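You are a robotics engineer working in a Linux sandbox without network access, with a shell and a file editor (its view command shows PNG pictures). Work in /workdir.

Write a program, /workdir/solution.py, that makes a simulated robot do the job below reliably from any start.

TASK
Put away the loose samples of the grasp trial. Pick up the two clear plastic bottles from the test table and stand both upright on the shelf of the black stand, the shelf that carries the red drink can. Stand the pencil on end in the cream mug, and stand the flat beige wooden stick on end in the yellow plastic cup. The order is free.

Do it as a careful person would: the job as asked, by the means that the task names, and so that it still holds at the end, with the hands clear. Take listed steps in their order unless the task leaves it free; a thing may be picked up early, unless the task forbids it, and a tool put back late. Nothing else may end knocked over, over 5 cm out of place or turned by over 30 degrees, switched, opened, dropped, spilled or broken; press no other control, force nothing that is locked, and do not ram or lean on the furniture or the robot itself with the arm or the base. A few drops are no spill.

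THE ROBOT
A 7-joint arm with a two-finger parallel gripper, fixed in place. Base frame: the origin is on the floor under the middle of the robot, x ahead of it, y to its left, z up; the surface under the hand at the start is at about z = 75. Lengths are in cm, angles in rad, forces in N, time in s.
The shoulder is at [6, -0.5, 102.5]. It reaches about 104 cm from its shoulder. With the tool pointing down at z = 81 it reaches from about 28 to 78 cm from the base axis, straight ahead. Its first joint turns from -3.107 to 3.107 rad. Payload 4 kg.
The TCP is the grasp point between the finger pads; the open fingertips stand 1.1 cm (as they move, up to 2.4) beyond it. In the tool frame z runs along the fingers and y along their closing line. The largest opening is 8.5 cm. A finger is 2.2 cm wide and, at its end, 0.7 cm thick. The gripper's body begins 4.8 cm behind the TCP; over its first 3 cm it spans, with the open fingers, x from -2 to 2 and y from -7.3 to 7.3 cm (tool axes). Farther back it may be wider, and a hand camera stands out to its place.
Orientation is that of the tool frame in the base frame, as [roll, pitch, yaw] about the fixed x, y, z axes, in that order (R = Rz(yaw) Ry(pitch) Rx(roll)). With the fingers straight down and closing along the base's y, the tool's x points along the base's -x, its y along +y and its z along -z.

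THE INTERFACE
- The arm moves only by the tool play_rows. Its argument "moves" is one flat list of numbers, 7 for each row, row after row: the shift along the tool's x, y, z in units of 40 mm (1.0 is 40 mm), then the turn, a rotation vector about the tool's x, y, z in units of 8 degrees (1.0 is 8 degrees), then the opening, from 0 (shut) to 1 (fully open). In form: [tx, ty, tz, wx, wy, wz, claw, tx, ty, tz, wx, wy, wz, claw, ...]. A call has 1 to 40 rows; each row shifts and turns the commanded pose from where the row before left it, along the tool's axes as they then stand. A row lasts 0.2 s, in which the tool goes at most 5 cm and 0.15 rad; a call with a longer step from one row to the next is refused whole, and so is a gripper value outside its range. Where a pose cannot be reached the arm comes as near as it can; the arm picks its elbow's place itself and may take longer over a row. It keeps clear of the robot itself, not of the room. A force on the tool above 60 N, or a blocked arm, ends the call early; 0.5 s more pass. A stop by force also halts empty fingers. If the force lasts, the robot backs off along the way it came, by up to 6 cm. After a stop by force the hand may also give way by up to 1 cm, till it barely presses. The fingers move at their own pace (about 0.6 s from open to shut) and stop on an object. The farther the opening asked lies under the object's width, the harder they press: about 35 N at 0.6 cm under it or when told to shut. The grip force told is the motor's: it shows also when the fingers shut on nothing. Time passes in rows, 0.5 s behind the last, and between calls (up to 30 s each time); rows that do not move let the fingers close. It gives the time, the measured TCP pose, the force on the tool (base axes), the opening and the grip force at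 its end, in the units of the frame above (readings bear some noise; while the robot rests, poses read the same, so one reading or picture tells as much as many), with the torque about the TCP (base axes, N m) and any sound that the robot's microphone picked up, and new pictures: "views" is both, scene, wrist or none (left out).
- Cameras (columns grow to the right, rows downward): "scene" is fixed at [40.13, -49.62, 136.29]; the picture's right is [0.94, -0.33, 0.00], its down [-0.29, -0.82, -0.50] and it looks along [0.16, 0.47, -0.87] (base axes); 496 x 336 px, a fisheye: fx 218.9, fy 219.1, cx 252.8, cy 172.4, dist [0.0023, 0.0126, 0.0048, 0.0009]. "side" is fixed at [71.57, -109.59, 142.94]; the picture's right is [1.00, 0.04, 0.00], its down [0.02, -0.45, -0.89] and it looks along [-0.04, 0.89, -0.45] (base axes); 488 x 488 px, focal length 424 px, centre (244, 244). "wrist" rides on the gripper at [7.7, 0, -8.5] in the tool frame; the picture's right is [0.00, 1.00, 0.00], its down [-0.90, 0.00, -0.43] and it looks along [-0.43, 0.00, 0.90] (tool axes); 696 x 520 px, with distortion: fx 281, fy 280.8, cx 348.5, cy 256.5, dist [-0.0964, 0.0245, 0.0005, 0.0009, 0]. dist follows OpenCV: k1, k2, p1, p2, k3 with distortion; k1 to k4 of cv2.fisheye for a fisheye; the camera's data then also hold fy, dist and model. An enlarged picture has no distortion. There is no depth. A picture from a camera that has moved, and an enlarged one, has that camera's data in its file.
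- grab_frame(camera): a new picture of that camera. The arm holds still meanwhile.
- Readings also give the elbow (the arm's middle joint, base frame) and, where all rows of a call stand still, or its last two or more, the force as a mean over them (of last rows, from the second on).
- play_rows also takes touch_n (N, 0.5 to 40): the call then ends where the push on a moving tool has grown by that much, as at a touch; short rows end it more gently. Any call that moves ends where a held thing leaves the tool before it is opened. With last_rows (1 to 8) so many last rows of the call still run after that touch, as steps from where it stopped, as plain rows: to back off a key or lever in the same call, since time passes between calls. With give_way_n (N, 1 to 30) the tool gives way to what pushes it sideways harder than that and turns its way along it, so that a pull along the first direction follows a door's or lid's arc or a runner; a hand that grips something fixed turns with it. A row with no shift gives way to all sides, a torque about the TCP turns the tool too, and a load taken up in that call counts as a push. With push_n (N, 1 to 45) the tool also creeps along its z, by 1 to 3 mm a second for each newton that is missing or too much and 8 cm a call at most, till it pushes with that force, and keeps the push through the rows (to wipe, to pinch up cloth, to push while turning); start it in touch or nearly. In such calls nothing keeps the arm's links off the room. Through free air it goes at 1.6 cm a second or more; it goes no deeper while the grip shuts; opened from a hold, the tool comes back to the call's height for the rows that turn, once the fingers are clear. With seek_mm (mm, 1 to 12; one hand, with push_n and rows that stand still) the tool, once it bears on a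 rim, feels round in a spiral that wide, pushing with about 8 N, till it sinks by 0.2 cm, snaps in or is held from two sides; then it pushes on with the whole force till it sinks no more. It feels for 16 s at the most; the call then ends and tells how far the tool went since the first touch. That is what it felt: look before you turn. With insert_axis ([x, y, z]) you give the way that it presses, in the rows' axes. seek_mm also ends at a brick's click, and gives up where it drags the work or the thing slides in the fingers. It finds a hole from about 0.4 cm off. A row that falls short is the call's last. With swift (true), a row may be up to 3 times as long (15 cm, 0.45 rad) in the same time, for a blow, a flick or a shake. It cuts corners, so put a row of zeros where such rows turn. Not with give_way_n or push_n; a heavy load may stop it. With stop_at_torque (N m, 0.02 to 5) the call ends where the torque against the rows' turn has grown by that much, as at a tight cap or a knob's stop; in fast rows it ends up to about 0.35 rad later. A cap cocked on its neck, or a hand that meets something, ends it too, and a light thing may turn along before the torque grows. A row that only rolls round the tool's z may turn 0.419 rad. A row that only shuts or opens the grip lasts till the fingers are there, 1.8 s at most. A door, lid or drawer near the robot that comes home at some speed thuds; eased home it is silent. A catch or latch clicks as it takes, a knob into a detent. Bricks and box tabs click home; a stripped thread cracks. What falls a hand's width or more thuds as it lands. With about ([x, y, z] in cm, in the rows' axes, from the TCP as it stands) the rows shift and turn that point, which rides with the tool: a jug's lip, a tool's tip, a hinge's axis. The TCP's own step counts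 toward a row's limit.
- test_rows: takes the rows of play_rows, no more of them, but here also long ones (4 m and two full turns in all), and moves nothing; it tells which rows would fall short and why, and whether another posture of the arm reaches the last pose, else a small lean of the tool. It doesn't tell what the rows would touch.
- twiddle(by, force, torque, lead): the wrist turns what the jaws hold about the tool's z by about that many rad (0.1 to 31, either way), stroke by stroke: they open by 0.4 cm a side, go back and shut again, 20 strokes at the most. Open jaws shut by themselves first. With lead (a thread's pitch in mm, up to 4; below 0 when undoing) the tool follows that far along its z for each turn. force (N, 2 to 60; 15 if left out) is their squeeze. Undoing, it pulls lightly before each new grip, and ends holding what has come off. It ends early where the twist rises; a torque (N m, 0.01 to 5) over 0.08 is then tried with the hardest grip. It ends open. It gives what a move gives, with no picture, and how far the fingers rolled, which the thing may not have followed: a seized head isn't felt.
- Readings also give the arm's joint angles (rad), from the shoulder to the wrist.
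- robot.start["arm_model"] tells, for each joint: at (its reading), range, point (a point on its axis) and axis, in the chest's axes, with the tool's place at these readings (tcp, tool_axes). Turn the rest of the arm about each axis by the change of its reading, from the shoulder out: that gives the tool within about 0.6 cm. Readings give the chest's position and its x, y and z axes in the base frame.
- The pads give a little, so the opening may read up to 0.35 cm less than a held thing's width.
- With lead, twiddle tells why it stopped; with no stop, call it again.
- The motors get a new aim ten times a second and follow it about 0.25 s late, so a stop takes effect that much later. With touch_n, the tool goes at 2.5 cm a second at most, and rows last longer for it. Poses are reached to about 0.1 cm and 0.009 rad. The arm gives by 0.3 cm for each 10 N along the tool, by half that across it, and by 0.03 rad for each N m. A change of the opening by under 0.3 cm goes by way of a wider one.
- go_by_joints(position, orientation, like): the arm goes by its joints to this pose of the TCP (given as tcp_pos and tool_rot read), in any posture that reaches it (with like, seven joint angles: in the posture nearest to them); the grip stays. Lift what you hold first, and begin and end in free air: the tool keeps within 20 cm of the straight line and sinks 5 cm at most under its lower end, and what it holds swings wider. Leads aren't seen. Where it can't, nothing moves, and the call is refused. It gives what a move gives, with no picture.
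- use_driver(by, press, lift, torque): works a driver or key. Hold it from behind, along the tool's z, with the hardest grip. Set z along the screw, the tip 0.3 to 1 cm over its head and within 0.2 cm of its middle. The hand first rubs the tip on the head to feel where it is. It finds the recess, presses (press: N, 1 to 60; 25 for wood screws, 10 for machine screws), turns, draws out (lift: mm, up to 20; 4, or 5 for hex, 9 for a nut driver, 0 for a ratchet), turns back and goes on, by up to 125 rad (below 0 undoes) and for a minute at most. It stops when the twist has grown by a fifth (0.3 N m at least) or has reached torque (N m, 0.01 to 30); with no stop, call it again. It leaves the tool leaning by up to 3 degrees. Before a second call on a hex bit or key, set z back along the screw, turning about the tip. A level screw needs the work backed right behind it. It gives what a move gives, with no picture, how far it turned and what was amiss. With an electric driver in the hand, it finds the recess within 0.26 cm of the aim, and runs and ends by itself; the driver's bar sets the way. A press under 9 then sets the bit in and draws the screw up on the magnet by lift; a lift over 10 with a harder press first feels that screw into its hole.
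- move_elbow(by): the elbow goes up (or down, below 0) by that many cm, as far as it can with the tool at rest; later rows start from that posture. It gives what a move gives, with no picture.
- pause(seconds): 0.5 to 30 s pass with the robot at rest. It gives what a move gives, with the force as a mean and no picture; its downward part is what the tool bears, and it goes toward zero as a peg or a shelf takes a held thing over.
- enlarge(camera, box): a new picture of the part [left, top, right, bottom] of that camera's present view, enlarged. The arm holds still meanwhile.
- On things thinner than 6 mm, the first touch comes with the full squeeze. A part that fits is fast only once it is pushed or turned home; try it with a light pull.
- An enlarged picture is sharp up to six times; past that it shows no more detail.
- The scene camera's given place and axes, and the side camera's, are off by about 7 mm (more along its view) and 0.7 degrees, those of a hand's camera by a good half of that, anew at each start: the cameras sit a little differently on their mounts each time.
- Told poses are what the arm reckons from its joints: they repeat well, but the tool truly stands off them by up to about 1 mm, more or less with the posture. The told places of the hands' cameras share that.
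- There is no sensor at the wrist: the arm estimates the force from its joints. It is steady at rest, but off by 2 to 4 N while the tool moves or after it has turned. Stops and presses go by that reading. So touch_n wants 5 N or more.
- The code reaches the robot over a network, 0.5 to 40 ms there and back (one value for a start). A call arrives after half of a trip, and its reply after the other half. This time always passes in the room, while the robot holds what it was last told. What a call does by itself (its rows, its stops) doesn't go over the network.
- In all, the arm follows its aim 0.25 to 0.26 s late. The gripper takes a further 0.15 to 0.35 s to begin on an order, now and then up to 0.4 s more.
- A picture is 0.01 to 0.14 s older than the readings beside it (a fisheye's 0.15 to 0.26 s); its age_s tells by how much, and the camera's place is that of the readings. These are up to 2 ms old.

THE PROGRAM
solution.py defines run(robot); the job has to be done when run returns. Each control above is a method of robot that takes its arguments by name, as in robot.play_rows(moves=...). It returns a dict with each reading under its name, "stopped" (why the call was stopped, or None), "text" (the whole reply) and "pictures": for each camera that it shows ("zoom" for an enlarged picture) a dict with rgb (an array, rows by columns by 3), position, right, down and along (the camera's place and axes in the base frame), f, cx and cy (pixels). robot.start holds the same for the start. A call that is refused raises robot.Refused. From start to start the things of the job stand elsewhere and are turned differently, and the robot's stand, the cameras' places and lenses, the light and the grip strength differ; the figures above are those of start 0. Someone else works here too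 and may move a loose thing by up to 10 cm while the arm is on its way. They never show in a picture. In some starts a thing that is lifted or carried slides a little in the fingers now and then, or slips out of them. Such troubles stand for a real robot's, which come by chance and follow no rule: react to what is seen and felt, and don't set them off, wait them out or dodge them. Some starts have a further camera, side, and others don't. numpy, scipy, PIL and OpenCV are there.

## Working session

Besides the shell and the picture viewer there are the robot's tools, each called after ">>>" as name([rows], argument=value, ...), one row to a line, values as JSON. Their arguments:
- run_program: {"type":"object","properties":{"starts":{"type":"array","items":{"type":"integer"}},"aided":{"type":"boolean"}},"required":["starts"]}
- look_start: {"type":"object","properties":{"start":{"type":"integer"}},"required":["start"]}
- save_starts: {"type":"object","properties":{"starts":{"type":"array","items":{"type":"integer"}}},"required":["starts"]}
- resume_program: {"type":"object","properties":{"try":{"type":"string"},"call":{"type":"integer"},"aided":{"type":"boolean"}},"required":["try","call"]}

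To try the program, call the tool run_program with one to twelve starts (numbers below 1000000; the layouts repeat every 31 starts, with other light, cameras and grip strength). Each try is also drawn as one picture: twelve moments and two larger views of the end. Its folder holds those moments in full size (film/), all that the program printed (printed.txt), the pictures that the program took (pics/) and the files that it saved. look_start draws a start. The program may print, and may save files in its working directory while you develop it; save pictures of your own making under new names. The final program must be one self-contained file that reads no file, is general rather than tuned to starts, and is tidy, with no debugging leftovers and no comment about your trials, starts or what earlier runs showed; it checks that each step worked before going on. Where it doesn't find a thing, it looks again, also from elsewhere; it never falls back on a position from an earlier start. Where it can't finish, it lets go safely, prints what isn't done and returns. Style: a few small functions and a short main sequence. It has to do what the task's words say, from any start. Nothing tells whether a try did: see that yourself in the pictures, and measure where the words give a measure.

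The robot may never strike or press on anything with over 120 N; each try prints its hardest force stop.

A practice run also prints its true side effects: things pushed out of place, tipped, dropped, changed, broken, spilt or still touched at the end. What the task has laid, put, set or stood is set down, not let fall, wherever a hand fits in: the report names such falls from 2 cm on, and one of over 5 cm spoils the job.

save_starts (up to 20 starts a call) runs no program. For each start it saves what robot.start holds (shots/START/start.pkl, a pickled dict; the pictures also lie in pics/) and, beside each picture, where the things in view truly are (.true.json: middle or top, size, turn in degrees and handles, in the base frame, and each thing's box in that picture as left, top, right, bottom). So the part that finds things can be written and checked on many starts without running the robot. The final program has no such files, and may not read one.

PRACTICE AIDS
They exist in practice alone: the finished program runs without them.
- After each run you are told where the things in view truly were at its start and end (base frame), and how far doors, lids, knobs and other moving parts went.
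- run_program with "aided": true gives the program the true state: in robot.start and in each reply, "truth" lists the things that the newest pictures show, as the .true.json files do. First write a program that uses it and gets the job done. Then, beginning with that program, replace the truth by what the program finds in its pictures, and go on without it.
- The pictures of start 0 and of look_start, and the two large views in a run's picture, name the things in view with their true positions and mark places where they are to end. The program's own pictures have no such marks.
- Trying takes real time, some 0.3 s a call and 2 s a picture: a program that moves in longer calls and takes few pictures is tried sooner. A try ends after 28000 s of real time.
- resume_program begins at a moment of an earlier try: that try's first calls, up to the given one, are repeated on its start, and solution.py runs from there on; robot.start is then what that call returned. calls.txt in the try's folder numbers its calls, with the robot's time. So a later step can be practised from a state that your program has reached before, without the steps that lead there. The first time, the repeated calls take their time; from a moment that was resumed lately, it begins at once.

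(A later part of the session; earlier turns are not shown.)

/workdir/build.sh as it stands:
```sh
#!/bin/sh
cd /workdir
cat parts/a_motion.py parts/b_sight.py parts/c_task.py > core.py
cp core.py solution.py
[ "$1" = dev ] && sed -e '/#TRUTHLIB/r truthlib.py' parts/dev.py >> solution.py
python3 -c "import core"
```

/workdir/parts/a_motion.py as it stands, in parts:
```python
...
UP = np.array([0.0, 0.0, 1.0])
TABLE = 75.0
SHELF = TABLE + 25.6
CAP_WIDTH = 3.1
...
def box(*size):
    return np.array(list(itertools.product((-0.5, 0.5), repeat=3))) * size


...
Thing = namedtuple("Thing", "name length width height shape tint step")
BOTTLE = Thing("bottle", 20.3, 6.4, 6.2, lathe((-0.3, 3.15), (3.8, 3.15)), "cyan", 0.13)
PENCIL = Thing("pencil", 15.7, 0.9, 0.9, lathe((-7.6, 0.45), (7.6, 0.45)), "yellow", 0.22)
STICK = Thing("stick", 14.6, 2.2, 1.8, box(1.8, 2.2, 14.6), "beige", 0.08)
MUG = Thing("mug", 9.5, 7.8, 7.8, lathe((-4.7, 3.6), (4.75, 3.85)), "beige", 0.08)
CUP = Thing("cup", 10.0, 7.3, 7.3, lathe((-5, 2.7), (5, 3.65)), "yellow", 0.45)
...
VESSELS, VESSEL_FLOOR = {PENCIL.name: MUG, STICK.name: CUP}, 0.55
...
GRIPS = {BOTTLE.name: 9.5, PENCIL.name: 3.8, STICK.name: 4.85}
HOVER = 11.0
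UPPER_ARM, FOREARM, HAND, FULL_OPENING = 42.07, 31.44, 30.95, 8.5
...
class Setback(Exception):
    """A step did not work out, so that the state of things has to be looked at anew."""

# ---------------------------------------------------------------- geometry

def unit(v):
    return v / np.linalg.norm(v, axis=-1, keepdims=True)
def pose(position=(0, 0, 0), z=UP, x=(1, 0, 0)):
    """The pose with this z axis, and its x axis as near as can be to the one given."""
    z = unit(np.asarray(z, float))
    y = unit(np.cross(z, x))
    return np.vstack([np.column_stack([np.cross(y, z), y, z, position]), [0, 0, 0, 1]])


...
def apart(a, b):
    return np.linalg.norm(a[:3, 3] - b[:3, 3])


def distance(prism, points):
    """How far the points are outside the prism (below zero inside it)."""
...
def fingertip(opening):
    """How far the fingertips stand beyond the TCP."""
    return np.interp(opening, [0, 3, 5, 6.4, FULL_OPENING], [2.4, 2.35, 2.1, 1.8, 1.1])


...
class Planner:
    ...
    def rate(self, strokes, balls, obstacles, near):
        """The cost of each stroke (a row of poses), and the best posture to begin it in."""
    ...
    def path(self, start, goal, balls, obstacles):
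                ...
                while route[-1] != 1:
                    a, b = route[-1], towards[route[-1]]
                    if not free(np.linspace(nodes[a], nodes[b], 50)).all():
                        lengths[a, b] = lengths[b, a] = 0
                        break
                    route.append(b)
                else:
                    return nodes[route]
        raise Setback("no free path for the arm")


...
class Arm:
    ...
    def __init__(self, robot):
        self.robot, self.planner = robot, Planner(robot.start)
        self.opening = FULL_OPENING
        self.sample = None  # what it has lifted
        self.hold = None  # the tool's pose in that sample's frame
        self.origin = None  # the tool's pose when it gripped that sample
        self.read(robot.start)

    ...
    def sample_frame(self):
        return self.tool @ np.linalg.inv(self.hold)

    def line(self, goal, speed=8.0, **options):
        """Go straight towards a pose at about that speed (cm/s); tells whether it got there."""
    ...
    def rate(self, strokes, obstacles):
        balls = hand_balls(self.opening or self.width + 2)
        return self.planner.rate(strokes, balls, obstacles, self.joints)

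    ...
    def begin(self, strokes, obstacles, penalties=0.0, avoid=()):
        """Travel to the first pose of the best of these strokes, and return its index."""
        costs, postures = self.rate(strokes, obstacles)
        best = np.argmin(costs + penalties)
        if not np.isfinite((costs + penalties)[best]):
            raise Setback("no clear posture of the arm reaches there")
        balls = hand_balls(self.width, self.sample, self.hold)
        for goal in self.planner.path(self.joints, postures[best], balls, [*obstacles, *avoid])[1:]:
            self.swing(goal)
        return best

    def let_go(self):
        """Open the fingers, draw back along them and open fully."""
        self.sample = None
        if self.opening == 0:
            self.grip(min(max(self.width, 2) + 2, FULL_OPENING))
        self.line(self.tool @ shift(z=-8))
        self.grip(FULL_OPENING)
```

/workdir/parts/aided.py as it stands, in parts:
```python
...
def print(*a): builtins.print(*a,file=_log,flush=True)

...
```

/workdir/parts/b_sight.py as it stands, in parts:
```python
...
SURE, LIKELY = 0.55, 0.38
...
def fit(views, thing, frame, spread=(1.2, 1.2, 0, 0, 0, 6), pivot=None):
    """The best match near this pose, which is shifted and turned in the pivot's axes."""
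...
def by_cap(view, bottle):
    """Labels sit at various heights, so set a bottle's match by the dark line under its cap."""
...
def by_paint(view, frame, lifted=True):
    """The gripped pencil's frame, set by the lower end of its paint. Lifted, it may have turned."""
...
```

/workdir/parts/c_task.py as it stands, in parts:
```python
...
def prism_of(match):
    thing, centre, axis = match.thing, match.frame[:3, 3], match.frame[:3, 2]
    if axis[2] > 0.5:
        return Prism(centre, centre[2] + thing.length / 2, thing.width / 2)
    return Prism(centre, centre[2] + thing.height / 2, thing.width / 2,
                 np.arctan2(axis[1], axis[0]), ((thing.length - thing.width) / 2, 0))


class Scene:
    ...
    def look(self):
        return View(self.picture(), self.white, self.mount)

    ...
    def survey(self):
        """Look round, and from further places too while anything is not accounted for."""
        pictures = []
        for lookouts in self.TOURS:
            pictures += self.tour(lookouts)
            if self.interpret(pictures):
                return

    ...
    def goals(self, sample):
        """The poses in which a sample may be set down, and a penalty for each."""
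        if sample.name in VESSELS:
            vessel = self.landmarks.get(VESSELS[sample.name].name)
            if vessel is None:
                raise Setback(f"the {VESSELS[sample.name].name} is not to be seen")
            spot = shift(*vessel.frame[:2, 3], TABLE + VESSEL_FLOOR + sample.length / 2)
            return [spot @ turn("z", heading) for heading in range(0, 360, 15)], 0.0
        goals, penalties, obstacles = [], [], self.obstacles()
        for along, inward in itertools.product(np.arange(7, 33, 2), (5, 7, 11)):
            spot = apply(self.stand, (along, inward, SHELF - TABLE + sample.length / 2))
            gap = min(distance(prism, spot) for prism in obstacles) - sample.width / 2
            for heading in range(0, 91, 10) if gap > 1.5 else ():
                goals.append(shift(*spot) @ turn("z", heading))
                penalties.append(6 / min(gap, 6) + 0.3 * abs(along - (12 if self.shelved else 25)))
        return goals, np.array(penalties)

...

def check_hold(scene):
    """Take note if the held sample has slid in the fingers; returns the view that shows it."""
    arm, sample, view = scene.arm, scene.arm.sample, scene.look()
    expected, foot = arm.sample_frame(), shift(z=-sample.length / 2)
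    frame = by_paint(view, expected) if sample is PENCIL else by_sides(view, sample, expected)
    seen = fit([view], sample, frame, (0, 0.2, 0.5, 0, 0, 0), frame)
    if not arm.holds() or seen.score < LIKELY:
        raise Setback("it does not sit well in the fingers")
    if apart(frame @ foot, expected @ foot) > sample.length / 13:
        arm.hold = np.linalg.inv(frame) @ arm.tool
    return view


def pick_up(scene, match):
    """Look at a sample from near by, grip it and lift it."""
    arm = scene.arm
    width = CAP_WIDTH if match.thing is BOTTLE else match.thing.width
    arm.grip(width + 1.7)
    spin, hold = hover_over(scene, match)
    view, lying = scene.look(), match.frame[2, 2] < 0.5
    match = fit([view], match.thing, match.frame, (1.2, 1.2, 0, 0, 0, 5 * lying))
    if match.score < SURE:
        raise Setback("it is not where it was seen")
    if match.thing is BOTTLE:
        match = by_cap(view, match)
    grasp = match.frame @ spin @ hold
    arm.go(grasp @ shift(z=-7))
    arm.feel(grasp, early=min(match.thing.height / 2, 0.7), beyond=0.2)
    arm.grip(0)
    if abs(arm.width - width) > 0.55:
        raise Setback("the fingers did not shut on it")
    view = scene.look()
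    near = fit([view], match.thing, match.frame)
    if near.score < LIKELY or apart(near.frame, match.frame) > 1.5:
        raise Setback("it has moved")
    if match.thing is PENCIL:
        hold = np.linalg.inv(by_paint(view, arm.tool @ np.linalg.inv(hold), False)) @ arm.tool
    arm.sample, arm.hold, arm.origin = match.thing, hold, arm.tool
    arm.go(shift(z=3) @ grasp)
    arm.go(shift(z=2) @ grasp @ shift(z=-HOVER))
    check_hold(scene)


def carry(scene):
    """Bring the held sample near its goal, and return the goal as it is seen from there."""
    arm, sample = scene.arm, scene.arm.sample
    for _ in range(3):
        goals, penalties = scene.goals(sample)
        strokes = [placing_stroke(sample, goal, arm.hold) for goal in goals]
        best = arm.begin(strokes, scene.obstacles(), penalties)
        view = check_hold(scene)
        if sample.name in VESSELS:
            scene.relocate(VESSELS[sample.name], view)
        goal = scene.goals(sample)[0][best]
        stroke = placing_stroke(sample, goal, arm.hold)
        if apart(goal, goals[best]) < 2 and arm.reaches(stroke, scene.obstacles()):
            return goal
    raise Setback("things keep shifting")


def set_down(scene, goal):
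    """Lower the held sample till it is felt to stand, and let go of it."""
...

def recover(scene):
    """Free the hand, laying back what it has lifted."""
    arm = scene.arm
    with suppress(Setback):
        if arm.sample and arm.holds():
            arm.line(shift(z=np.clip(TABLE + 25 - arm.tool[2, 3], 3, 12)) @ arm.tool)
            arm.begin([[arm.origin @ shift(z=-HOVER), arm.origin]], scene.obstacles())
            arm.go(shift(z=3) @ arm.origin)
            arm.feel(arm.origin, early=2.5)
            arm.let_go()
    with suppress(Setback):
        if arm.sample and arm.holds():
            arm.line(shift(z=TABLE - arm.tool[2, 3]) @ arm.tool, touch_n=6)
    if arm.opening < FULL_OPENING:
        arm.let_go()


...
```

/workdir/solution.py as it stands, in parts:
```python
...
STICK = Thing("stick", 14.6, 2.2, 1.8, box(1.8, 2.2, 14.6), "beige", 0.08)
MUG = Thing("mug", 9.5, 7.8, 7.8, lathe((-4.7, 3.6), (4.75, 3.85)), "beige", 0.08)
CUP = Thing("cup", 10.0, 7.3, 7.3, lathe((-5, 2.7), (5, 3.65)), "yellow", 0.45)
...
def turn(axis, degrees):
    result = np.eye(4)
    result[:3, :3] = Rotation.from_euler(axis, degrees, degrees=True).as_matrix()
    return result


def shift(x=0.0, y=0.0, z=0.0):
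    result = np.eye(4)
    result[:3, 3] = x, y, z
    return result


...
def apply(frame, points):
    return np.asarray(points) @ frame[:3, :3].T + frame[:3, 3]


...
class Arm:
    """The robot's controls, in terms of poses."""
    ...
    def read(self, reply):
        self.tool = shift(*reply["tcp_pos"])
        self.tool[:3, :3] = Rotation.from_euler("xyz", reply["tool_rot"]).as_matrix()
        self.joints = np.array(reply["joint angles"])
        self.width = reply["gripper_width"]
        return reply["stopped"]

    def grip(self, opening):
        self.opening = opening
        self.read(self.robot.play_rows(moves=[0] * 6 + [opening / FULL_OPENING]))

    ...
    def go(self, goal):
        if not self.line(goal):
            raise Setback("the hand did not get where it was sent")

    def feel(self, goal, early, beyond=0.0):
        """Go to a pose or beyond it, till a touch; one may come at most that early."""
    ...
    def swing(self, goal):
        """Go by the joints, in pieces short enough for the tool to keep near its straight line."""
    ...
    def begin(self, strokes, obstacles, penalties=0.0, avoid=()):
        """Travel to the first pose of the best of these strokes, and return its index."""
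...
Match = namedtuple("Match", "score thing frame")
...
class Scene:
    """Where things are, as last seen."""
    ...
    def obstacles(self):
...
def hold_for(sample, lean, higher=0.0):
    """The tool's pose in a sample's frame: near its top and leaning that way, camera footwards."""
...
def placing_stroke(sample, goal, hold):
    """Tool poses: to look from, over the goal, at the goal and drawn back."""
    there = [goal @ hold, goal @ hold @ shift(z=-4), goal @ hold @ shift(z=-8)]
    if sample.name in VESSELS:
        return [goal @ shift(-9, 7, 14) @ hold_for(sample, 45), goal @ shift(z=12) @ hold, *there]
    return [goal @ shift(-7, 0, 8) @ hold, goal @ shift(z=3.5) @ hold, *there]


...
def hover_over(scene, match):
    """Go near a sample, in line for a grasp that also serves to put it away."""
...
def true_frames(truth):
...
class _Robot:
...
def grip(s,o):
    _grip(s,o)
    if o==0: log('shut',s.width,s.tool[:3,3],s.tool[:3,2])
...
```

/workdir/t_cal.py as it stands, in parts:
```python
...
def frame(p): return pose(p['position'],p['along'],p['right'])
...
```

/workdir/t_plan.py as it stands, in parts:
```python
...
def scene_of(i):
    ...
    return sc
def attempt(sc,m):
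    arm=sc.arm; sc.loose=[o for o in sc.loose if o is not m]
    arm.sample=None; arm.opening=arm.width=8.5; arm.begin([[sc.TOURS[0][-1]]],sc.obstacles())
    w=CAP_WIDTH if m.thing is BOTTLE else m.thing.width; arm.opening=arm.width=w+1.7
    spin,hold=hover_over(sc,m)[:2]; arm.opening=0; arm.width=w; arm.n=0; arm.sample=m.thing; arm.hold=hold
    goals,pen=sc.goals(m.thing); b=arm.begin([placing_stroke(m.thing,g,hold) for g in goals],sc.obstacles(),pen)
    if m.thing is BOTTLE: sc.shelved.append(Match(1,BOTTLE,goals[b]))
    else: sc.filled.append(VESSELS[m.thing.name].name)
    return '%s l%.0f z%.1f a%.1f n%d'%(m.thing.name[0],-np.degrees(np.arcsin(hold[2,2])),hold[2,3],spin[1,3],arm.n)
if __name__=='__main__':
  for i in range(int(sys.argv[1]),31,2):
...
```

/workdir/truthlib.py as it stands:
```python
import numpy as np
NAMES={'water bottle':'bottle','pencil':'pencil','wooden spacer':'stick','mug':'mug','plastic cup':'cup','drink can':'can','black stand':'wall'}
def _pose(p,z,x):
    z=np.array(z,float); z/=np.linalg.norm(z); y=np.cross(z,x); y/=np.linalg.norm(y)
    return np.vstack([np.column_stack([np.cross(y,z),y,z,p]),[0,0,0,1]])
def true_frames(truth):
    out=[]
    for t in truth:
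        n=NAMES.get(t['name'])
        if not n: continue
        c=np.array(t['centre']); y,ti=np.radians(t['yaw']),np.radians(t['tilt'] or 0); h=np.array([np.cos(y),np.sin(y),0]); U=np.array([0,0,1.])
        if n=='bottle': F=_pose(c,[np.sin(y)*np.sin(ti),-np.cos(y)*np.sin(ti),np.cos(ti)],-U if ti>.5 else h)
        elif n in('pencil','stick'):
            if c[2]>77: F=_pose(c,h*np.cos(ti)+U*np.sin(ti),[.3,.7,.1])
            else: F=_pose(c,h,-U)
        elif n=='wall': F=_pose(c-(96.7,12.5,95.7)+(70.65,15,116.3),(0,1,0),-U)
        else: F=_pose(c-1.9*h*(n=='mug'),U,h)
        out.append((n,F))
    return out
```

```bash
cd /workdir && cat > parts/x_stick.py <<'E'

def run(robot):
    arm=Arm(_Robot(robot)); R=arm.robot
    sc=Scene.__new__(Scene); sc.arm=arm; sc.landmarks,sc.loose,sc.shelved,sc.filled,sc.approaches={},[],[],[],[]
    T=dict(true_frames(robot.start['truth'])); sc.stand=shift(*T['wall'][:3,3]-(.65,15,41.3))
    for n,t in(('mug',MUG),('cup',CUP)): sc.landmarks[n]=Match(1,t,T[n])
    global ways_to_grasp
    Arm.holds=lambda s:s.opening<2.2 and s.width>s.opening+.1
    arm.grip(3.9); swing=Arm.swing
    h=lambda:apply(np.linalg.inv(arm.tool),dict(_S['truth'])['stick'][:3,3])
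    for k,(lean,op) in enumerate([(25,0),(25,1.9),(8,0),(25,0),(25,1.9),(8,0)]):
        m=Match(1,STICK,dict(_S['truth'])['stick']); m.frame[2,3]=75.9; sc.approaches=[]
        ways_to_grasp=lambda m:([(hold_for(STICK,lean),0)],[(turn('x',e),0) for e in(0,180)])
        out='lean %d op %.1f'%(lean,op); hs=[]
        def note(): d=h()-h0; hs.append('%.0f:%.2f,%.2f/%.2f'%(_S['clock']-t0,d[0],d[2],arm.width))
        try:
            arm.grip(3.9); arm.sample=None; spin,hold=hover_over(sc,m); g=m.frame@spin@hold
            arm.go(g@shift(z=-3)); arm.feel(g,.7,.2)
            arm.grip(op); g=arm.tool; out+=' w %.2f F %.0f'%(arm.width,_S['last']['gripper_force']); h0=h(); t0=_S['clock']
            arm.sample,arm.hold=STICK,hold
            arm.go(shift(z=3)@g); arm.go(shift(z=2)@g@shift(z=-11)); note(); q0=arm.joints; way=[]
            def slow(s,q):
                Arm.swing=swing
                for p in np.linspace(s.joints,q,3)[1:]: way.append(s.joints); swing(s,p); note()
                Arm.swing=slow
            Arm.swing=slow
            goals,pen=sc.goals(STICK); arm.begin([placing_stroke(STICK,x,hold) for x in goals],sc.obstacles(),pen); Arm.swing=swing
            for i in range(3): arm.read(R.pause(seconds=3)); note()
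            arm.begin([[shift(z=2)@g@shift(z=-11),g]],sc.obstacles()); note()
            arm.go(shift(z=2)@g); arm.feel(g,2); arm.grip(3.9); arm.go(g@shift(z=-11))
        except Setback as e: out+=' '+str(e)[-60:-30]; Arm.swing=swing
        print(out,*hs)
E
./build.sh dev; cat parts/x_stick.py >> solution.py
```

```text
(no output)
```

>>> run_program(starts=[89,92], aided=true)

```text
start 89: the program ran to its end; ended at 206 s after 90 calls; force stops 0; side effects: none; picture: runs/017_start89/film.png
truly, at the start (base frame, cm): water bottle middle [69.4, -39.9, 78.1], turned -121.0 degrees; black stand shelf top [96.8, 9.8, 100.6], turned -90.0 degrees; water bottle middle [83.1, -24.7, 78.1], turned -21.0 degrees; pencil middle [37.0, 1.0, 75.5], turned 123.0 degrees; mug middle [48.4, 21.2, 79.7], turned 43.0 degrees; black stand middle [96.7, 7.5, 95.7], turned -90.0 degrees; wooden spacer middle [22.9, -23.0, 75.9], turned 78.0 degrees; plastic cup middle [50.6, 5.6, 80.0], turned -178.0 degrees
truly, at the end (base frame, cm): water bottle middle [69.4, -39.9, 78.1], turned -121.0 degrees; black stand shelf top [96.8, 9.8, 100.6], turned -90.0 degrees; water bottle middle [83.1, -24.7, 78.1], turned -21.0 degrees; pencil middle [37.3, 1.6, 75.4], turned 124.0 degrees; mug middle [48.4, 21.2, 79.7], turned 43.0 degrees; black stand middle [96.7, 7.5, 95.7], turned -90.0 degrees; wooden spacer middle [36.4, -5.9, 76.4], turned 25.0 degrees; plastic cup middle [50.6, 5.6, 80.0], turned -178.0 degrees; switch lead middle [69.0, -15.4, 75.4]; gripper cable middle [68.8, -21.5, 75.8]; serial cable middle [72.3, -18.7, 76.7]; earth lead middle [65.9, -27.6, 75.3]; bottle cap middle [60.9, -34.8, 78.1], turned -121.0 degrees; test plug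 middle [64.0, -33.8, 75.5], turned -128.0 degrees
lean 25 op 0.0 w 2.21 F 25 3:-0.03,-0.05/2.21 5:-0.07,0.01/2.21 8:-0.10,-0.03/2.21 11:-0.02,-0.01/2.21 14:0.04,-0.01/2.21 15:0.02,0.01/2.21 17:0.05,-0.04/2.21 21:0.04,-0.06/2.21 24:0.04,-0.05/2.21 28:0.04,-0.05/2.21 40:-0.07,-0.03/2.21
lean 25 op 1.9 w 2.21 F 7 3:0.03,0.05/2.21 7:0.01,-0.01/2.21 11:-0.02,0.18/2.21 13:-0.03,0.18/2.21 16:0.11,0.40/2.21 19:0.09,0.41/2.21 23:0.09,0.41/2.21 26:0.09,0.41/2.21 38:0.03,0.42/2.21
lean 8 op 0.0 w 2.21 F 24 ng left the tool; the commande 3:-0.06,0.43/2.21 6:-0.10,0.43/2.21
lean 25 op 0.0 w 2.21 F 25 
lean 25 op 1.9 no clear po
lean 8 op 0.0 w 2.21 F 25 3:0.06,-0.09/2.21 5:0.02,-0.03/2.21 7:0.10,-0.05/2.21 9:0.07,-0.08/2.21 10:0.04,-0.00/2.21 14:0.04,-0.02/2.21 18:0.04,-0.02/2.21 21:0.05,-0.03/2.21 27:0.03,-0.06/2.21

start 92: the program ran to its end; ended at 171 s after 78 calls; force stops 0; side effects: none; picture: runs/017_start92/film.png
truly, at the start (base frame, cm): water bottle middle [69.4, -54.9, 78.1], turned -121.0 degrees; black stand shelf top [96.7, -5.2, 100.6], turned -90.0 degrees; water bottle middle [83.1, -39.7, 78.1], turned -21.0 degrees; pencil middle [28.4, -20.4, 75.5], turned -77.0 degrees; mug middle [60.5, 8.5, 79.7], turned 65.0 degrees; black stand middle [96.7, -7.5, 95.7], turned -90.0 degrees; wooden spacer middle [34.3, -32.1, 75.9], turned 6.0 degrees; plastic cup middle [54.6, -10.3, 80.0], turned 48.0 degrees
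truly, at the end (base frame, cm): water bottle middle [69.4, -54.9, 78.1], turned -121.0 degrees; black stand shelf top [96.7, -5.2, 100.6], turned -90.0 degrees; water bottle middle [83.1, -39.7, 78.1], turned -21.0 degrees; pencil middle [28.4, -20.4, 75.5], turned -77.0 degrees; mug middle [60.5, 8.5, 79.7], turned 65.0 degrees; black stand middle [96.7, -7.5, 95.7], turned -90.0 degrees; wooden spacer middle [47.9, -16.3, 75.9], turned -58.0 degrees; plastic cup middle [54.6, -10.3, 80.0], turned 48.0 degrees; switch lead middle [69.0, -30.4, 75.4]; gripper cable middle [68.8, -36.5, 75.8]; serial cable middle [72.3, -33.7, 76.7]; earth lead middle [65.9, -42.6, 75.3]; bottle cap middle [60.9, -49.8, 78.1], turned -121.0 degrees; test plug middle [64.0, -48.8, 75.5], turned -128.0 degrees; test plug middle [63.7, -56.3, 75.5], turned 100.0 degrees; bottle cap middle [79.7, -48.9, 78.1], turned -21.0 degrees
lean 25 op 0.0 w 2.20 F 25 3:-0.02,0.02/2.20 6:0.03,0.05/2.20 9:-0.00,0.04/2.20 12:-0.11,0.21/2.20 15:-0.17,0.24/2.20 18:-0.18,0.23/2.20 22:-0.18,0.23/2.20 25:-0.18,0.23/2.20 36:-0.09,0.39/2.20
lean 25 op 1.9 w 2.20 F 7  3:-0.03,0.01/2.20 7:0.02,-0.03/2.20 10:-0.06,-0.01/2.20 13:-0.10,0.04/2.20 15:-0.17,-0.03/2.20 18:-0.17,-0.04/2.20 22:-0.17,-0.04/2.20 25:-0.17,-0.04/2.20 36:-0.13,0.33/2.20
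lean 8 op 0.0 w 2.20 F 25 
lean 25 op 0.0 w 2.20 F 24 
lean 25 op 1.9 w 2.20 F 7 ng left the tool; the commande 3:0.05,-0.01/2.20 5:0.02,0.02/2.20 8:0.02,0.01/2.20 10:-0.25,15.69/2.20
lean 8 op 0.0 w 2.20 F 25
```

```bash
cd /workdir && ./build.sh dev; cat > t_drop.py <<'E'
from t_plan import *
rng=np.random.default_rng(int(sys.argv[1])); stat={}; n=0
while n<int(sys.argv[2]):
    i=rng.integers(31)
    try: sc=scene_of(i)
    except KeyError: continue
    sc.homes={m.thing.name:m.frame for m in sc.loose[::-1]}
    k=int(rng.choice([int(c) for c in sys.argv[3]])); a=rng.uniform(0,6.28); d=rng.uniform(3,18)*np.array([np.cos(a),np.sin(a),0])
    m=sc.loose[k]; sc.loose=sc.loose[k+1:]
    sc.shelved=[Match(1,BOTTLE,sc.stand@shift(x,5,35.7)) for x in (26,11)[:k]]
    if k==3: sc.filled=['mug']
    if k>=2: d[:2]+=(sc.landmarks[('mug','cup')[k-2]].frame-m.frame)[:2,3]-(5,5)
    c=shift(*m.frame[:3,3]); m=m._replace(frame=shift(*d)@c@turn('z',rng.normal(0,35 if k<2 else 180))@np.linalg.inv(c)@m.frame)
    pts=apply(m.frame,np.outer(np.linspace(-.5,.5,15)*(m.thing.length-m.thing.width),UP)); pts[:,2]=75.1
    if min(distance(o,pts).min() for o in sc.obstacles())<m.thing.width/2-.3 or pts[:,0].min()<14: continue
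    s=stat.setdefault(k,[0,0,0]); s[2]+=1; n+=1
    try: s[1]+='fetch' in attempt(sc,m)
    except Setback as e: s[0]+=1; print('FAIL',i,k,str(e)[:8],m.frame[:2,3],m.frame[:2,2],d[:2] if k<2 else [(sc.landmarks[v].frame-m.frame)[:2,3] for v in('mug','cup')])
print(stat)
E
(OMP_NUM_THREADS=1 python3 t_drop.py 0 200 01 > /tmp/m0 2>&1 & OMP_NUM_THREADS=1 python3 t_drop.py 1 300 23 > /tmp/m1 2>&1; wait); tail -n 22 /tmp/m0 /tmp/m1 | sed 's/array//g'
```

```text
==> /tmp/m0 <==
FAIL 30 0 no clear [ 81.5 -60.3] [-0.4  0.9] [12.1 -5.4]
FAIL 19 1 no clear [ 93.1 -34.5] [-0. -1.] [ 5.  -9.8]
FAIL 5 1 no clear [ 89.7 -29.4] [ 0.8 -0.6] [ 6.6 -4.7]
FAIL 12 1 no clear [ 87.  -32.7] [ 0.3 -0.9] [ 3.9 -8. ]
FAIL 8 1 no clear [ 92.6 -32.8] [ 0.3 -1. ] [ 9.5 -8.1]
FAIL 9 1 no clear [ 88.7 -33.4] [ 0.4 -0.9] [ 5.6 -8.7]
FAIL 13 1 no clear [ 92.5 -40.6] [-0.5 -0.8] [ 9.4 -0.9]
FAIL 11 1 no clear [ 87.4 -13.9] [ 0.7 -0.7] [4.3 5.8]
FAIL 23 1 no clear [ 87.5 -43.1] [-0.3 -1. ] [ 4.4 -3.4]
FAIL 13 1 no clear [ 75.5 -35.3] [ 0.5 -0.9] [-7.6  4.4]
FAIL 29 1 no clear [ 83.7 -34.6] [ 0.9 -0.5] [0.6 5.1]
FAIL 13 1 no clear [ 97.1 -45.1] [-0.1 -1. ] [14.  -5.4]
FAIL 1 1 no clear [ 92.3 -21. ] [ 0.1 -1. ] [ 9.2 -1.3]
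FAIL 6 0 no clear [ 67.8 -50.5] [-1.  -0.2] [ -1.6 -15.6]
FAIL 21 1 no clear [ 78. -23.] [ 0.9 -0.5] [-5.1 -3.3]
FAIL 19 1 no clear [100.  -32.6] [-0.4 -0.9] [11.9 -7.9]
FAIL 10 1 no clear [ 87.5 -35.7] [-0.1 -1. ] [ -0.6 -11. ]
FAIL 24 0 no clear [ 59.8 -49. ] [-1.   0.1] [ -9.6 -14.1]
FAIL 4 1 no clear [ 85.7 -16.1] [ 0.7 -0.7] [2.6 3.6]
FAIL 12 1 no clear [ 89.6 -23.9] [ 0.6 -0.8] [6.5 0.8]
FAIL 1 1 no clear [ 85.1 -24.3] [ 1.  -0.2] [ 2.  -4.6]
{1: [24, 0, 117], 0: [7, 0, 83]}

==> /tmp/m1 <==
FAIL 22 2 no clear [46.6 10.4] [-1. -0.] [([-5.5,  7.1]), ([12. , -0.6])]
FAIL 27 2 no clear [43.9  9.3] [ 0.2 -1. ] [([ 3.1, 10.6]), ([ 6.7, -3.7])]
FAIL 27 3 no clear [59.8  6.5] [ 0.8 -0.6] [([-12.8,  13.4]), ([-9.2, -0.9])]
FAIL 29 2 no clear [56.1  4.9] [0.9 0.4] [([-9.3,  6.1]), ([ -4.3, -16.1])]
FAIL 1 2 no clear [34.7 17.7] [0.7 0.7] [([-0.8, 10.2]), ([20.9, -8.9])]
FAIL 17 2 no clear [30.9 18.3] [-1.  -0.3] [([4.4, 8.2]), ([ 18.5, -19.9])]
FAIL 21 3 no clear [59.8 14.1] [ 0.8 -0.6] [([-16.5,   6. ]), ([-4.8, -6.2])]
FAIL 1 3 no clear [49.  20.1] [ 0.9 -0.4] [([-15.1,   7.8]), ([  6.6, -11.3])]
FAIL 26 2 no clear [27.7 17.2] [0.5 0.9] [([11.7,  2.1]), ([ 33.7, -14.7])]
FAIL 28 2 no clear [28.4 25.3] [-0.8 -0.6] [([14.9,  2.6]), ([ 34.7, -17.5])]
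FAIL 0 2 no clear [61.5 13.4] [1.  0.1] [([ 1.1, 17.2]), ([-3.8, -4.1])]
FAIL 11 2 no clear [22.6 16.7] [0.7 0.7] [([11.9,  2.1]), ([41.5, -8.3])]
FAIL 7 3 no clear [64.  -6.7] [ 0.7 -0.7] [([-11.2,  33.4]), ([-7.4, 11.1])]
FAIL 7 2 no clear [64.3 22.9] [-0.8 -0.6] [([-11.4,   3.7]), ([ -7.7, -18.5])]
FAIL 6 3 no clear [62.8 19.9] [0.6 0.8] [([-24.6,  -7.8]), ([-3.6, -9.7])]
FAIL 4 3 no clear [54.1 12.7] [-0.5  0.9] [([ 3.1, 12.5]), ([ 8.2, -3. ])]
FAIL 6 2 no clear [29.   2.6] [-1.  -0.1] [([9.1, 9.5]), ([30.2,  7.6])]
FAIL 29 3 no free  [50.8 -1.7] [-0.7 -0.7] [([-4.1, 12.7]), ([ 1. , -9.5])]
FAIL 26 2 no clear [30.9 10.7] [-0.8 -0.6] [([8.4, 8.6]), ([30.5, -8.2])]
{2: [12, 0, 148], 3: [7, 0, 152]}
```

```bash
cd /workdir && cat > t_tmp.py <<'E'
from t_plan import *
for i in (23,10,1):
  sc=scene_of(i); sc.loose=[]; sc.arm.opening=4.8; print('layout',i,sc.stand[:2,3])
  for first in (None,11,26):
    sc.shelved=[Match(1,BOTTLE,sc.stand@shift(first,5,35.7))] if first else []
    goals,pen=sc.goals(BOTTLE); al=np.array([round((np.linalg.inv(sc.stand)@g)[0,3]) for g in goals])
    out=[]
    for lean in (-18,-10,3,18,34,42,50,62):
        c=sc.arm.rate([placing_stroke(BOTTLE,g,hold_for(BOTTLE,lean)) for g in goals],sc.obstacles())[0]
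        a=al[np.isfinite(c)]; out.append('%d:%s'%(lean,'%d-%d'%(a.min(),a.max()) if len(a) else '-'))
    print(' first',first,*out)
E
python3 t_tmp.py
```

```text
layout 23 [ 70. -20.]
 first None -18:15-29 -10:15-27 3:7-31 18:7-31 34:7-21 42:7-17 50:7-11 62:-
 first 11 -18:- -10:- 3:- 18:- 34:19-19 42:- 50:- 62:-
 first 26 -18:15-15 -10:15-15 3:7-17 18:7-17 34:7-17 42:7-17 50:7-11 62:-
layout 10 [75. -5.]
 first None -18:13-27 -10:11-27 3:7-29 18:7-27 34:7-19 42:7-13 50:7-7 62:-
 first 11 -18:- -10:- 3:- 18:- 34:- 42:- 50:- 62:-
 first 26 -18:13-17 -10:11-17 3:7-17 18:7-17 34:7-17 42:7-13 50:7-7 62:-
layout 1 [70.  0.]
 first None -18:11-31 -10:7-31 3:7-31 18:7-31 34:7-23 42:7-19 50:7-13 62:-
 first 11 -18:25-29 -10:25-29 3:- 18:27-27 34:19-19 42:19-19 50:- 62:-
 first 26 -18:11-17 -10:7-17 3:7-17 18:7-17 34:7-17 42:7-17 50:7-13 62:-
```

```bash
cd /workdir && cp -r parts parts_016 && python3 - <<'E'
def sub(f,*pairs):
    s=open(f).read()
    for a,b in pairs:
        assert s.count(a)==1,(f,a,s.count(a))
        s=s.replace(a,b)
    open(f,'w').write(s)
sub('parts/a_motion.py',
('MUG = Thing(','STICK_ON_EDGE = STICK._replace(width=1.8, height=2.2, shape=box(2.2, 1.8, 14.6))\nMUG = Thing('),
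("        self.origin = None  # the tool's pose when it gripped that sample\n",""))
s=open('parts/c_task.py').read()
a=s.index('        goals, penalties, obstacles = [], [], self.obstacles()'); 
s=s[:a]+'''        # The first bottle goes to the far part of the shelf, since the hand cannot reach past it.
        places = np.arange(7, 19, 2) if self.shelved else np.arange(21, 31, 2)
        goals, penalties = [], []
        for along, inward in itertools.product(places, (5, 7, 11)):
            spot = self.stand @ shift(along, inward, SHELF - TABLE + sample.length / 2)
            penalty = self.crowding(sample, spot[:3, 3]) + 0.3 * abs(along - places.mean())
            goals += [spot @ turn("z", heading) for heading in range(0, 100, 10)]
            penalties += [penalty] * 10
        return goals, np.array(penalties)

    def crowding(self, sample, points):
        """A penalty for how near to other things a sample with its axis at these points is."""
        gap = min(distance(prism, points).min() for prism in self.obstacles()) - sample.width / 2
        return 6 / min(gap, 6) if gap > 1.5 else np.inf

    def next_sample(self):
        """The loose sample least often attempted where it lies; None when none is worth a try."""
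        counts = [sum(apart(match.frame, frame) < 2 for frame in self.attempted)
                  for match in self.loose]
        if self.stand is None or min(counts, default=7) >= 7:
            return None
        match = self.loose.pop(np.argmin(counts))
        self.attempted.append(match.frame)
        return match

    def undone(self):
        standing = sum(match.frame[2, 2] > 0.5 for match in self.shelved)
        return ["a bottle does not stand on the shelf"] * (2 - standing) + [
            f"the {name} does not stand in the {vessel.name}"
            for name, vessel in VESSELS.items() if vessel.name not in self.filled]


# ---------------------------------------------------------------- choosing a grasp

def hold_for(sample, lean, higher=0.0):
    """The tool's pose in a sample's frame: near its top and leaning that way, camera footwards."""
    back = 0.9
    if sample.name in VESSELS:  # as deep in the fingers as the table allows
        room = sample.height / 2 - 1.1 * abs(np.sin(np.radians(lean)))
        back = fingertip(sample.width) - room / np.cos(np.radians(lean))
    return shift(z=GRIPS[sample.name] + higher) @ turn("y", 90 + lean) @ shift(z=-back)


def grasping_stroke(grasp):
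    """Tool poses: to look from, on the way in, at the grasp and lifted."""
    return [grasp @ shift(z=-HOVER), grasp @ shift(z=-4), grasp, shift(z=3) @ grasp]


def placing_stroke(sample, goal, hold):
    """Tool poses: to look from, over the goal, at the goal and drawn back."""
    there = [goal @ hold, goal @ hold @ shift(z=-4), goal @ hold @ shift(z=-8)]
    if sample.name in VESSELS:
        return [goal @ shift(-9, 7, 14) @ hold_for(sample, 45), goal @ shift(z=12) @ hold, *there]
    return [goal @ shift(-7, 0, 8) @ hold, goal @ shift(z=3.5) @ hold, *there]


def good_holds(scene, sample):
    """Holds on a sample, each with the cost of putting it away when so held."""
    if sample.name in VESSELS:
        holds = [(hold_for(sample, lean, higher), abs(lean - 21) / 10 + 4 * higher)
                 for lean in (8, 15, 25, 35, 45) for higher in (0, 1.4)]
    else:
        holds = [(hold_for(sample, lean), abs(lean - 10) / 15)
                 for lean in (-4, 3, 10, 18, 26, 34, 42)]
    goals, penalties = scene.goals(sample)
    for hold, cost in holds:
        strokes = [placing_stroke(sample, goal, hold) for goal in goals]
        yield hold, cost + min(scene.arm.rate(strokes, scene.obstacles())[0] + penalties)


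def makeshift_holds(sample):
    """Holds that do for fetching a sample from an awkward place, each with a cost."""
    heights = (1.4, 0, -2, -4) if sample.name in VESSELS else (0,)
    return [(hold_for(sample, lean, higher), abs(lean - 15) / 10 + abs(higher))
            for lean in (-20, -12, -4, 8, 20, 32, 44, 56) for higher in heights]


def spins_of(match):
    """Changes of a sample's frame that serve as well for a grasp, each with a cost."""
    if match.thing.name in VESSELS:
        return [(turn("x", end) @ shift(y=aside), 5 * abs(aside))
                for end in (0, 180) for aside in (0, -0.4, 0.4)]
    if match.frame[2, 2] > 0.5:
        return [(turn("z", roll), 0) for roll in range(0, 360, 15)]
    return [(turn("z", roll), max(abs(roll) - 40, 0)) for roll in range(-55, 56, 5)]


def hover_over(scene, match, holds):
    """Go near a sample, in line for the best grasp; returns its spin and its hold."""
    options, strokes, costs = [], [], []
    for (hold, hold_cost), (spin, spin_cost) in itertools.product(holds, spins_of(match)):
        grasp = match.frame @ spin @ hold
        options.append((spin, hold))
        strokes.append(grasping_stroke(grasp))
        repeats = sum(apart(strokes[-1][0], earlier) < 3 for earlier in scene.approaches)
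        costs.append(hold_cost + spin_cost + 8 * grasp[2, 1] ** 2 + 4 * repeats)
    best = scene.arm.begin(strokes, scene.obstacles(), np.array(costs), avoid=[prism_of(match)])
    scene.approaches.append(scene.arm.tool)
    return options[best]


# ---------------------------------------------------------------- the job

def pick_up(scene, match):
    """Look at a sample from near by, grip it and lift it; tells whether the hold is a good one."""
    arm, good = scene.arm, True
    width = CAP_WIDTH if match.thing is BOTTLE else match.thing.width
    arm.grip(width + 1.7)
    try:
        spin, hold = hover_over(scene, match, good_holds(scene, match.thing))
    except NoWay:
        good, (spin, hold) = False, hover_over(scene, match, makeshift_holds(match.thing))
    view, lying = scene.look(), match.frame[2, 2] < 0.5
    match = fit([view], match.thing, match.frame, (1.2, 1.2, 0, 0, 0, 5 * lying))
    if match.score < SURE:
        raise Setback("it is not where it was seen")
    if match.thing is BOTTLE:
        match = by_cap(view, match)
    grasp = match.frame @ spin @ hold
    arm.go(grasp @ shift(z=-7))
    arm.feel(grasp, early=min(match.thing.height / 2, 0.7), beyond=0.2)
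    arm.grip(0)
    if abs(arm.width - width) > 0.55:
        raise Setback("the fingers did not shut on it")
    check_grasp(scene, match, hold, good)
    arm.go(shift(z=3) @ grasp)
    arm.go(shift(z=2) @ grasp @ shift(z=-HOVER))
    return good


def check_grasp(scene, match, hold, good):
    """Take note of what the shut fingers hold, if it still lies as it did."""
    arm, view = scene.arm, scene.look()
    sample = STICK_ON_EDGE if match.thing is STICK and arm.width < 2 else match.thing
    near = fit([view], sample, shift(z=(sample.height - match.thing.height) / 2) @ match.frame)
    if good and (near.score < LIKELY or apart(near.frame, match.frame) > 1.5):
        raise Setback("it has moved")
    arm.sample, arm.hold = sample, hold
    if good and sample is PENCIL:
        arm.hold = np.linalg.inv(by_paint(view, arm.sample_frame(), lifted=False)) @ arm.tool


'''+s[s.index('def check_hold'):s.index('def pick_up')]+s[s.index('def carry'):s.index('def recover')]+'''def lay_aside(scene):
    """Lay the held sample on the bare table before the robot, where it is easy to grip anew."""
    arm, sample, obstacles = scene.arm, scene.arm.sample, scene.obstacles()
    axis = np.outer(np.linspace(-0.5, 0.5, 9) * sample.length, UP)
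    frames = [shift(x, y, TABLE + sample.height / 2) @ turn("ZY", (heading, 90))
              for x in (32, 38) for y in range(-35, 10, 8) for heading in range(0, 360, 30)]
    regrasps = [grasping_stroke(frame @ hold_for(sample, 15)) for frame in frames]
    penalties = arm.rate(regrasps, obstacles)[0]
    penalties += [3 * scene.crowding(sample, apply(frame, axis)) for frame in frames]
    best = arm.begin([grasping_stroke(frame @ arm.hold) for frame in frames], obstacles, penalties)
    arm.go(shift(z=4) @ frames[best] @ arm.hold)
    arm.feel(frames[best] @ arm.hold, early=1.5, beyond=0.5)


def recover(scene):
    """Free the hand, putting down what it has lifted."""
    arm = scene.arm
    with suppress(Setback):
        if arm.sample and arm.holds():
            arm.line(shift(z=np.clip(TABLE + 25 - arm.tool[2, 3], 3, 12)) @ arm.tool)
            lay_aside(scene)
            arm.let_go()
    with suppress(Setback):
        if arm.sample and arm.holds():
            arm.line(shift(z=TABLE - arm.tool[2, 3]) @ arm.tool, touch_n=6)
    if arm.opening < FULL_OPENING:
        arm.let_go()


def run(robot):
    """Put the samples away one by one, looking the whole scene over after each."""
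    scene = Scene(Arm(robot))
    for match in itertools.islice(iter(scene.next_sample, None), 40):
        try:
            if not pick_up(scene, match):
                raise Setback("it has to be gripped anew in a better place")
            set_down(scene, carry(scene))
        except Setback as setback:
            print(f"Setback with the {match.thing.name}: {setback}.")
            recover(scene)
        scene.survey()
    undone = scene.undone()
    print(f"Not done: {'; '.join(undone)}." if undone else "All samples are put away.")
'''
s=s.replace('''    arm, sample = scene.arm, scene.arm.sample
    for _ in range(3):''','''    arm, sample = scene.arm, scene.arm.sample
    check_hold(scene)
    for _ in range(3):''')
open('parts/c_task.py','w').write(s)
sub('parts/a_motion.py',
('''

# ---------------------------------------------------------------- geometry''','''

class NoWay(Setback):
    """The arm has no clear way to do what is asked, and has not moved."""


# ---------------------------------------------------------------- geometry'''),
('Setback("no free path','NoWay("no free path'),('Setback("no clear posture','NoWay("no clear posture'))
s=open('t_plan.py').read()
a=s.index('def attempt'); b=s.index("if __name__")
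s=s[:a]+'''def attempt(sc,m,again=False):
    arm=sc.arm; sc.loose=[o for o in sc.loose if o is not m]
    arm.sample=None; arm.opening=arm.width=8.5; arm.begin([[sc.TOURS[0][-1]]],sc.obstacles())
    w=CAP_WIDTH if m.thing is BOTTLE else m.thing.width; arm.opening=arm.width=w+1.7; good=True
    try: spin,hold=hover_over(sc,m,good_holds(sc,m.thing))
    except NoWay:
        if again: raise Setback('AGAIN')
        good=False; spin,hold=hover_over(sc,m,makeshift_holds(m.thing))
    arm.opening=0; arm.width=w; arm.n=0; arm.sample=m.thing; arm.hold=hold
    if not good:
        arm.go=lambda g:None; arm.feel=lambda g,**k:setattr(arm,'tool',g)
        try: lay_aside(sc)
        except Setback as e: raise Setback('LAY '+str(e)[3:])
        F=arm.sample_frame(); return 'fetch %s %s '%(F[:2,3],F[:2,2])+attempt(sc,m._replace(frame=F),True)
    goals,pen=sc.goals(m.thing); b=arm.begin([placing_stroke(m.thing,g,hold) for g in goals],sc.obstacles(),pen)
    if m.thing is BOTTLE: sc.shelved.append(Match(1,BOTTLE,goals[b]))
    else: sc.filled.append(VESSELS[m.thing.name].name)
    return '%s l%.0f z%.1f a%.1f r%.0f'%(m.thing.name[0],-np.degrees(np.arcsin(hold[2,2])),hold[2,3],spin[1,3],np.degrees(np.arcsin(spin[1,0])))
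'''+s[b:]
open('t_plan.py','w').write(s)
E
./build.sh dev; (OMP_NUM_THREADS=1 python3 t_drop.py 0 200 01 > /tmp/m0 2>&1 & OMP_NUM_THREADS=1 python3 t_drop.py 1 300 23 > /tmp/m1 2>&1; wait); tail -n 22 /tmp/m0 /tmp/m1 | sed 's/array//g'
```

```text
==> /tmp/m0 <==
FAIL 5 1 no clear [ 93.4 -31. ] [ 0.2 -1. ] [10.3 -6.3]
FAIL 19 1 no clear [102.1 -30.8] [-0.3 -0.9] [14.  -6.1]
FAIL 29 1 no clear [100.3 -40.3] [ 0.2 -1. ] [17.2 -0.6]
FAIL 11 0 no clear [ 85.5 -37.7] [-0.6  0.8] [16.1 -2.8]
FAIL 14 0 no clear [ 60.1 -30.5] [-1.   0.2] [-9.3  4.4]
FAIL 15 0 no clear [ 84.  -38.4] [0.8 0.6] [14.6 -3.5]
FAIL 5 1 no clear [ 89.7 -29.4] [ 0.8 -0.6] [ 6.6 -4.7]
FAIL 8 1 no clear [ 92.6 -32.8] [ 0.3 -1. ] [ 9.5 -8.1]
FAIL 9 1 no clear [ 88.7 -33.4] [ 0.4 -0.9] [ 5.6 -8.7]
FAIL 29 1 no clear [ 83.7 -34.6] [ 0.9 -0.5] [0.6 5.1]
FAIL 13 1 no clear [ 97.1 -45.1] [-0.1 -1. ] [14.  -5.4]
FAIL 19 1 no clear [100.  -32.6] [-0.4 -0.9] [11.9 -7.9]
FAIL 24 0 no clear [ 59.8 -49. ] [-1.   0.1] [ -9.6 -14.1]
FAIL 12 1 no clear [ 89.6 -23.9] [ 0.6 -0.8] [6.5 0.8]
FAIL 1 1 no clear [ 85.1 -24.3] [ 1.  -0.2] [ 2.  -4.6]
{1: [11, 8, 117], 0: [4, 0, 83]}

==> /tmp/m1 <==
FAIL 0 2 no clear [61.5 13.4] [1.  0.1] [([ 1.1, 17.2]), ([-3.8, -4.1])]
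FAIL 6 3 no clear [62.8 19.9] [0.6 0.8] [([-24.6,  -7.8]), ([-3.6, -9.7])]
{2: [1, 11, 148], 3: [1, 6, 152]}
```

```bash
cd /workdir && cat > t_tmp.py <<'E'
from t_plan import *
sc=scene_of(10); sc.loose=sc.loose[2:]; sc.shelved=[Match(1,BOTTLE,sc.stand@shift(25,5,35.7))]
try: print(attempt(sc,Match(1,BOTTLE,pose((98,-34.9,78.1),(-.67,-.74,0),-UP))))
except Setback as e: print(e)
E
python3 t_tmp.py; (OMP_NUM_THREADS=1 python3 t_plan.py 0 > /tmp/m0 2>&1 & OMP_NUM_THREADS=1 python3 t_plan.py 1 > /tmp/m1 2>&1; wait); cat /tmp/m0 /tmp/m1 | sort -n | sed "s/ z9.5 a0.0//g;s/ a0.0 r0//g;s/'//g"; grep -n "left the tool" runs/016_start72/calls.txt runs/016_start89/calls.txt | cut -c1-150; sed -n '72,82p' runs/016_start72/calls.txt | cut -c1-120
```

```text
b l10 z9.7 a0.0 r45
0 [b l10 z9.7, b l10 z9.7 a0.0 r15, p l25 z4.8, s l25 z5.6] 5s
1 [b l10 z9.7, b l10 z9.7 a0.0 r15, p l25 z4.8, s l25 z5.6] 5s
2 [b l18 z9.8, b l3 r35, p l35 z5.3 a0.4 r0, s l25 z5.6] 4s
3 [b l10 z9.7, b l10 z9.7 a0.0 r15, p l25 z4.8, s l25 z5.6] 4s
4 [b l10 z9.7, b l10 z9.7 a0.0 r15, p l25 z4.8, s l25 z5.6] 5s
5 [b l3 r0, b l10 z9.7 a0.0 r20, p l25 z4.8, s l25 z5.6] 4s
6 [b l10 z9.7, b l10 z9.7 a0.0 r15, p l8 z4.1 a-0.4 r0, s l25 z5.6] 5s
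7 [b l3 r0, b l10 z9.7 a0.0 r20, p l25 z4.8, s l25 z5.6] 4s
8 [b l3 r0, b l10 z9.7 a0.0 r20, p l25 z4.8, s l25 z5.6] 5s
9 [b l3 r0, b l10 z9.7 a0.0 r20, p l25 z4.8, s l25 z5.6] 4s
10 [b l3 r0, b l10 z9.7 a0.0 r30, p l35 z5.3, s l25 z5.6] 4s
11 [b l10 z9.7, b l10 z9.7 a0.0 r15, p l25 z4.8, s l25 z5.6] 4s
12 [b l3 r0, b l10 z9.7 a0.0 r20, p l25 z4.8, s l25 z5.6] 5s
13 [b l18 z9.8, b l3 r35, p l25 z4.8, s l25 z5.6] 3s
14 [b l10 z9.7, b l10 z9.7 a0.0 r15, p l15 z4.4, s l25 z5.6] 5s
15 [b l10 z9.7, b l10 z9.7 a0.0 r15, p l25 z4.8, s l25 z5.6] 4s
16 [b l10 z9.7, b l10 z9.7 a0.0 r15, p l25 z4.8, s l25 z5.6] 4s
17 [b l10 z9.7, b l10 z9.7 a0.0 r25, p l25 z4.8, s l25 z5.6] 4s
18 [b l10 z9.7, b l10 z9.7 a0.0 r15, p l15 z4.4, s l25 z5.6] 5s
19 [b l3 r0, b l10 z9.7 a0.0 r30, p l25 z4.8, s l25 z5.6] 4s
20 [b l10 z9.7, b l10 z9.7 a0.0 r15, p l25 z4.8, s l15 z5.3] 5s
21 [b l10 z9.7, b l10 z9.7 a0.0 r15, p l25 z4.8, s l25 z5.6] 4s
22 [b l10 z9.7, b l10 z9.7 a0.0 r15, p l25 z4.8, s l25 z5.6] 4s
23 [b l18 z9.8, b l3 r35, p l25 z4.8, s l25 z5.6] 3s
24 [b l10 z9.7, b l10 z9.7 a0.0 r15, p l8 z4.1, s l25 z5.6] 4s
25 [b l18 z9.8, b l3 r35, p l25 z4.8, s l25 z5.6] 3s
26 [b l3 r0, b l10 z9.7 a0.0 r20, p l15 z4.4, s l25 z5.6] 4s
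27 [b l3 r0, b l10 z9.7 a0.0 r20, p l25 z4.8, s l25 z5.6] 4s
28 [b l10 z9.7, b l10 z9.7 a0.0 r15, p l25 z4.8, s l35 z7.4 a-0.4 r0] 5s
29 [b l18 z9.8, b l3 r35, p l25 z4.8, s l25 z5.6] 3s
30 [b l18 z9.8, b l3 r35, p l25 z4.8, s l25 z5.6] 3s
72 161.0 s play_rows
73 163.2 s play_rows
74 164.5 s play_rows
75 166.0 s play_rows
76 167.5 s play_rows
77 169.5 s go_by_joints
78 171.2 s go_by_joints
79 173.7 s go_by_joints
80 176.7 s go_by_joints
81 176.7 s grab_frame
82 178.9 s go_by_joints
```

```bash
cd /workdir && awk '$2>432 && $2<442' runs/016_start89/calls.txt
```

```text
220 433.9 s play_rows
221 435.2 s play_rows
222 436.9 s play_rows
223 438.3 s play_rows
224 440.3 s go_by_joints
```

>>> resume_program(try="016_start72", call=76, aided=true)

```text
start 72: the program ran to its end; ended at 502 s after 173 calls; force stops 0; side effects: none; picture: runs/018_start72/film.png
truly, at the start (base frame, cm): water bottle middle [74.4, -39.9, 78.1], turned -121.0 degrees; black stand shelf top [101.7, 9.8, 100.6], turned -90.0 degrees; water bottle middle [88.1, -24.7, 78.1], turned -21.0 degrees; pencil middle [27.8, 7.8, 75.5], turned 106.0 degrees; mug middle [64.4, 18.9, 79.7], turned -99.0 degrees; black stand middle [101.7, 7.5, 95.7], turned -90.0 degrees; wooden spacer middle [46.8, -12.8, 75.9], turned -104.0 degrees; plastic cup middle [61.5, 3.3, 80.0], turned 115.0 degrees
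truly, at the end (base frame, cm): water bottle middle [100.1, 0.2, 110.7], turned 115.0 degrees; black stand shelf top [101.7, 9.8, 100.6], turned -90.0 degrees; water bottle middle [85.8, 0.1, 110.7], turned 115.0 degrees; pencil middle [65.7, 19.5, 82.4], turned -48.0 degrees; mug middle [64.4, 18.9, 79.7], turned -99.0 degrees; black stand middle [101.7, 7.5, 95.7], turned -90.0 degrees; wooden spacer middle [61.5, 3.4, 82.7], turned -77.0 degrees; plastic cup middle [61.5, 3.3, 80.0], turned 115.0 degrees
truly, parts that move: remote power button slides from 0 (shut) to 1 (open) mm: -0 at the start, -0 to -0 on the way, -0 at the end; remote dimmer button slides from 0 (shut) to 1 (open) mm: -0 at the start, -0 to -0 on the way, -0 at the end; remote brighter button slides from 0 (shut) to 1 (open) mm: -0 at the start, -0 to -0 on the way, -0 at the end; remote page two button slides from 0 (shut) to 1 (open) mm: -0 at the start, -0 to -0 on the way, -0 at the end
Setback with the pencil: it slipped out of the fingers.
All samples are put away.
```

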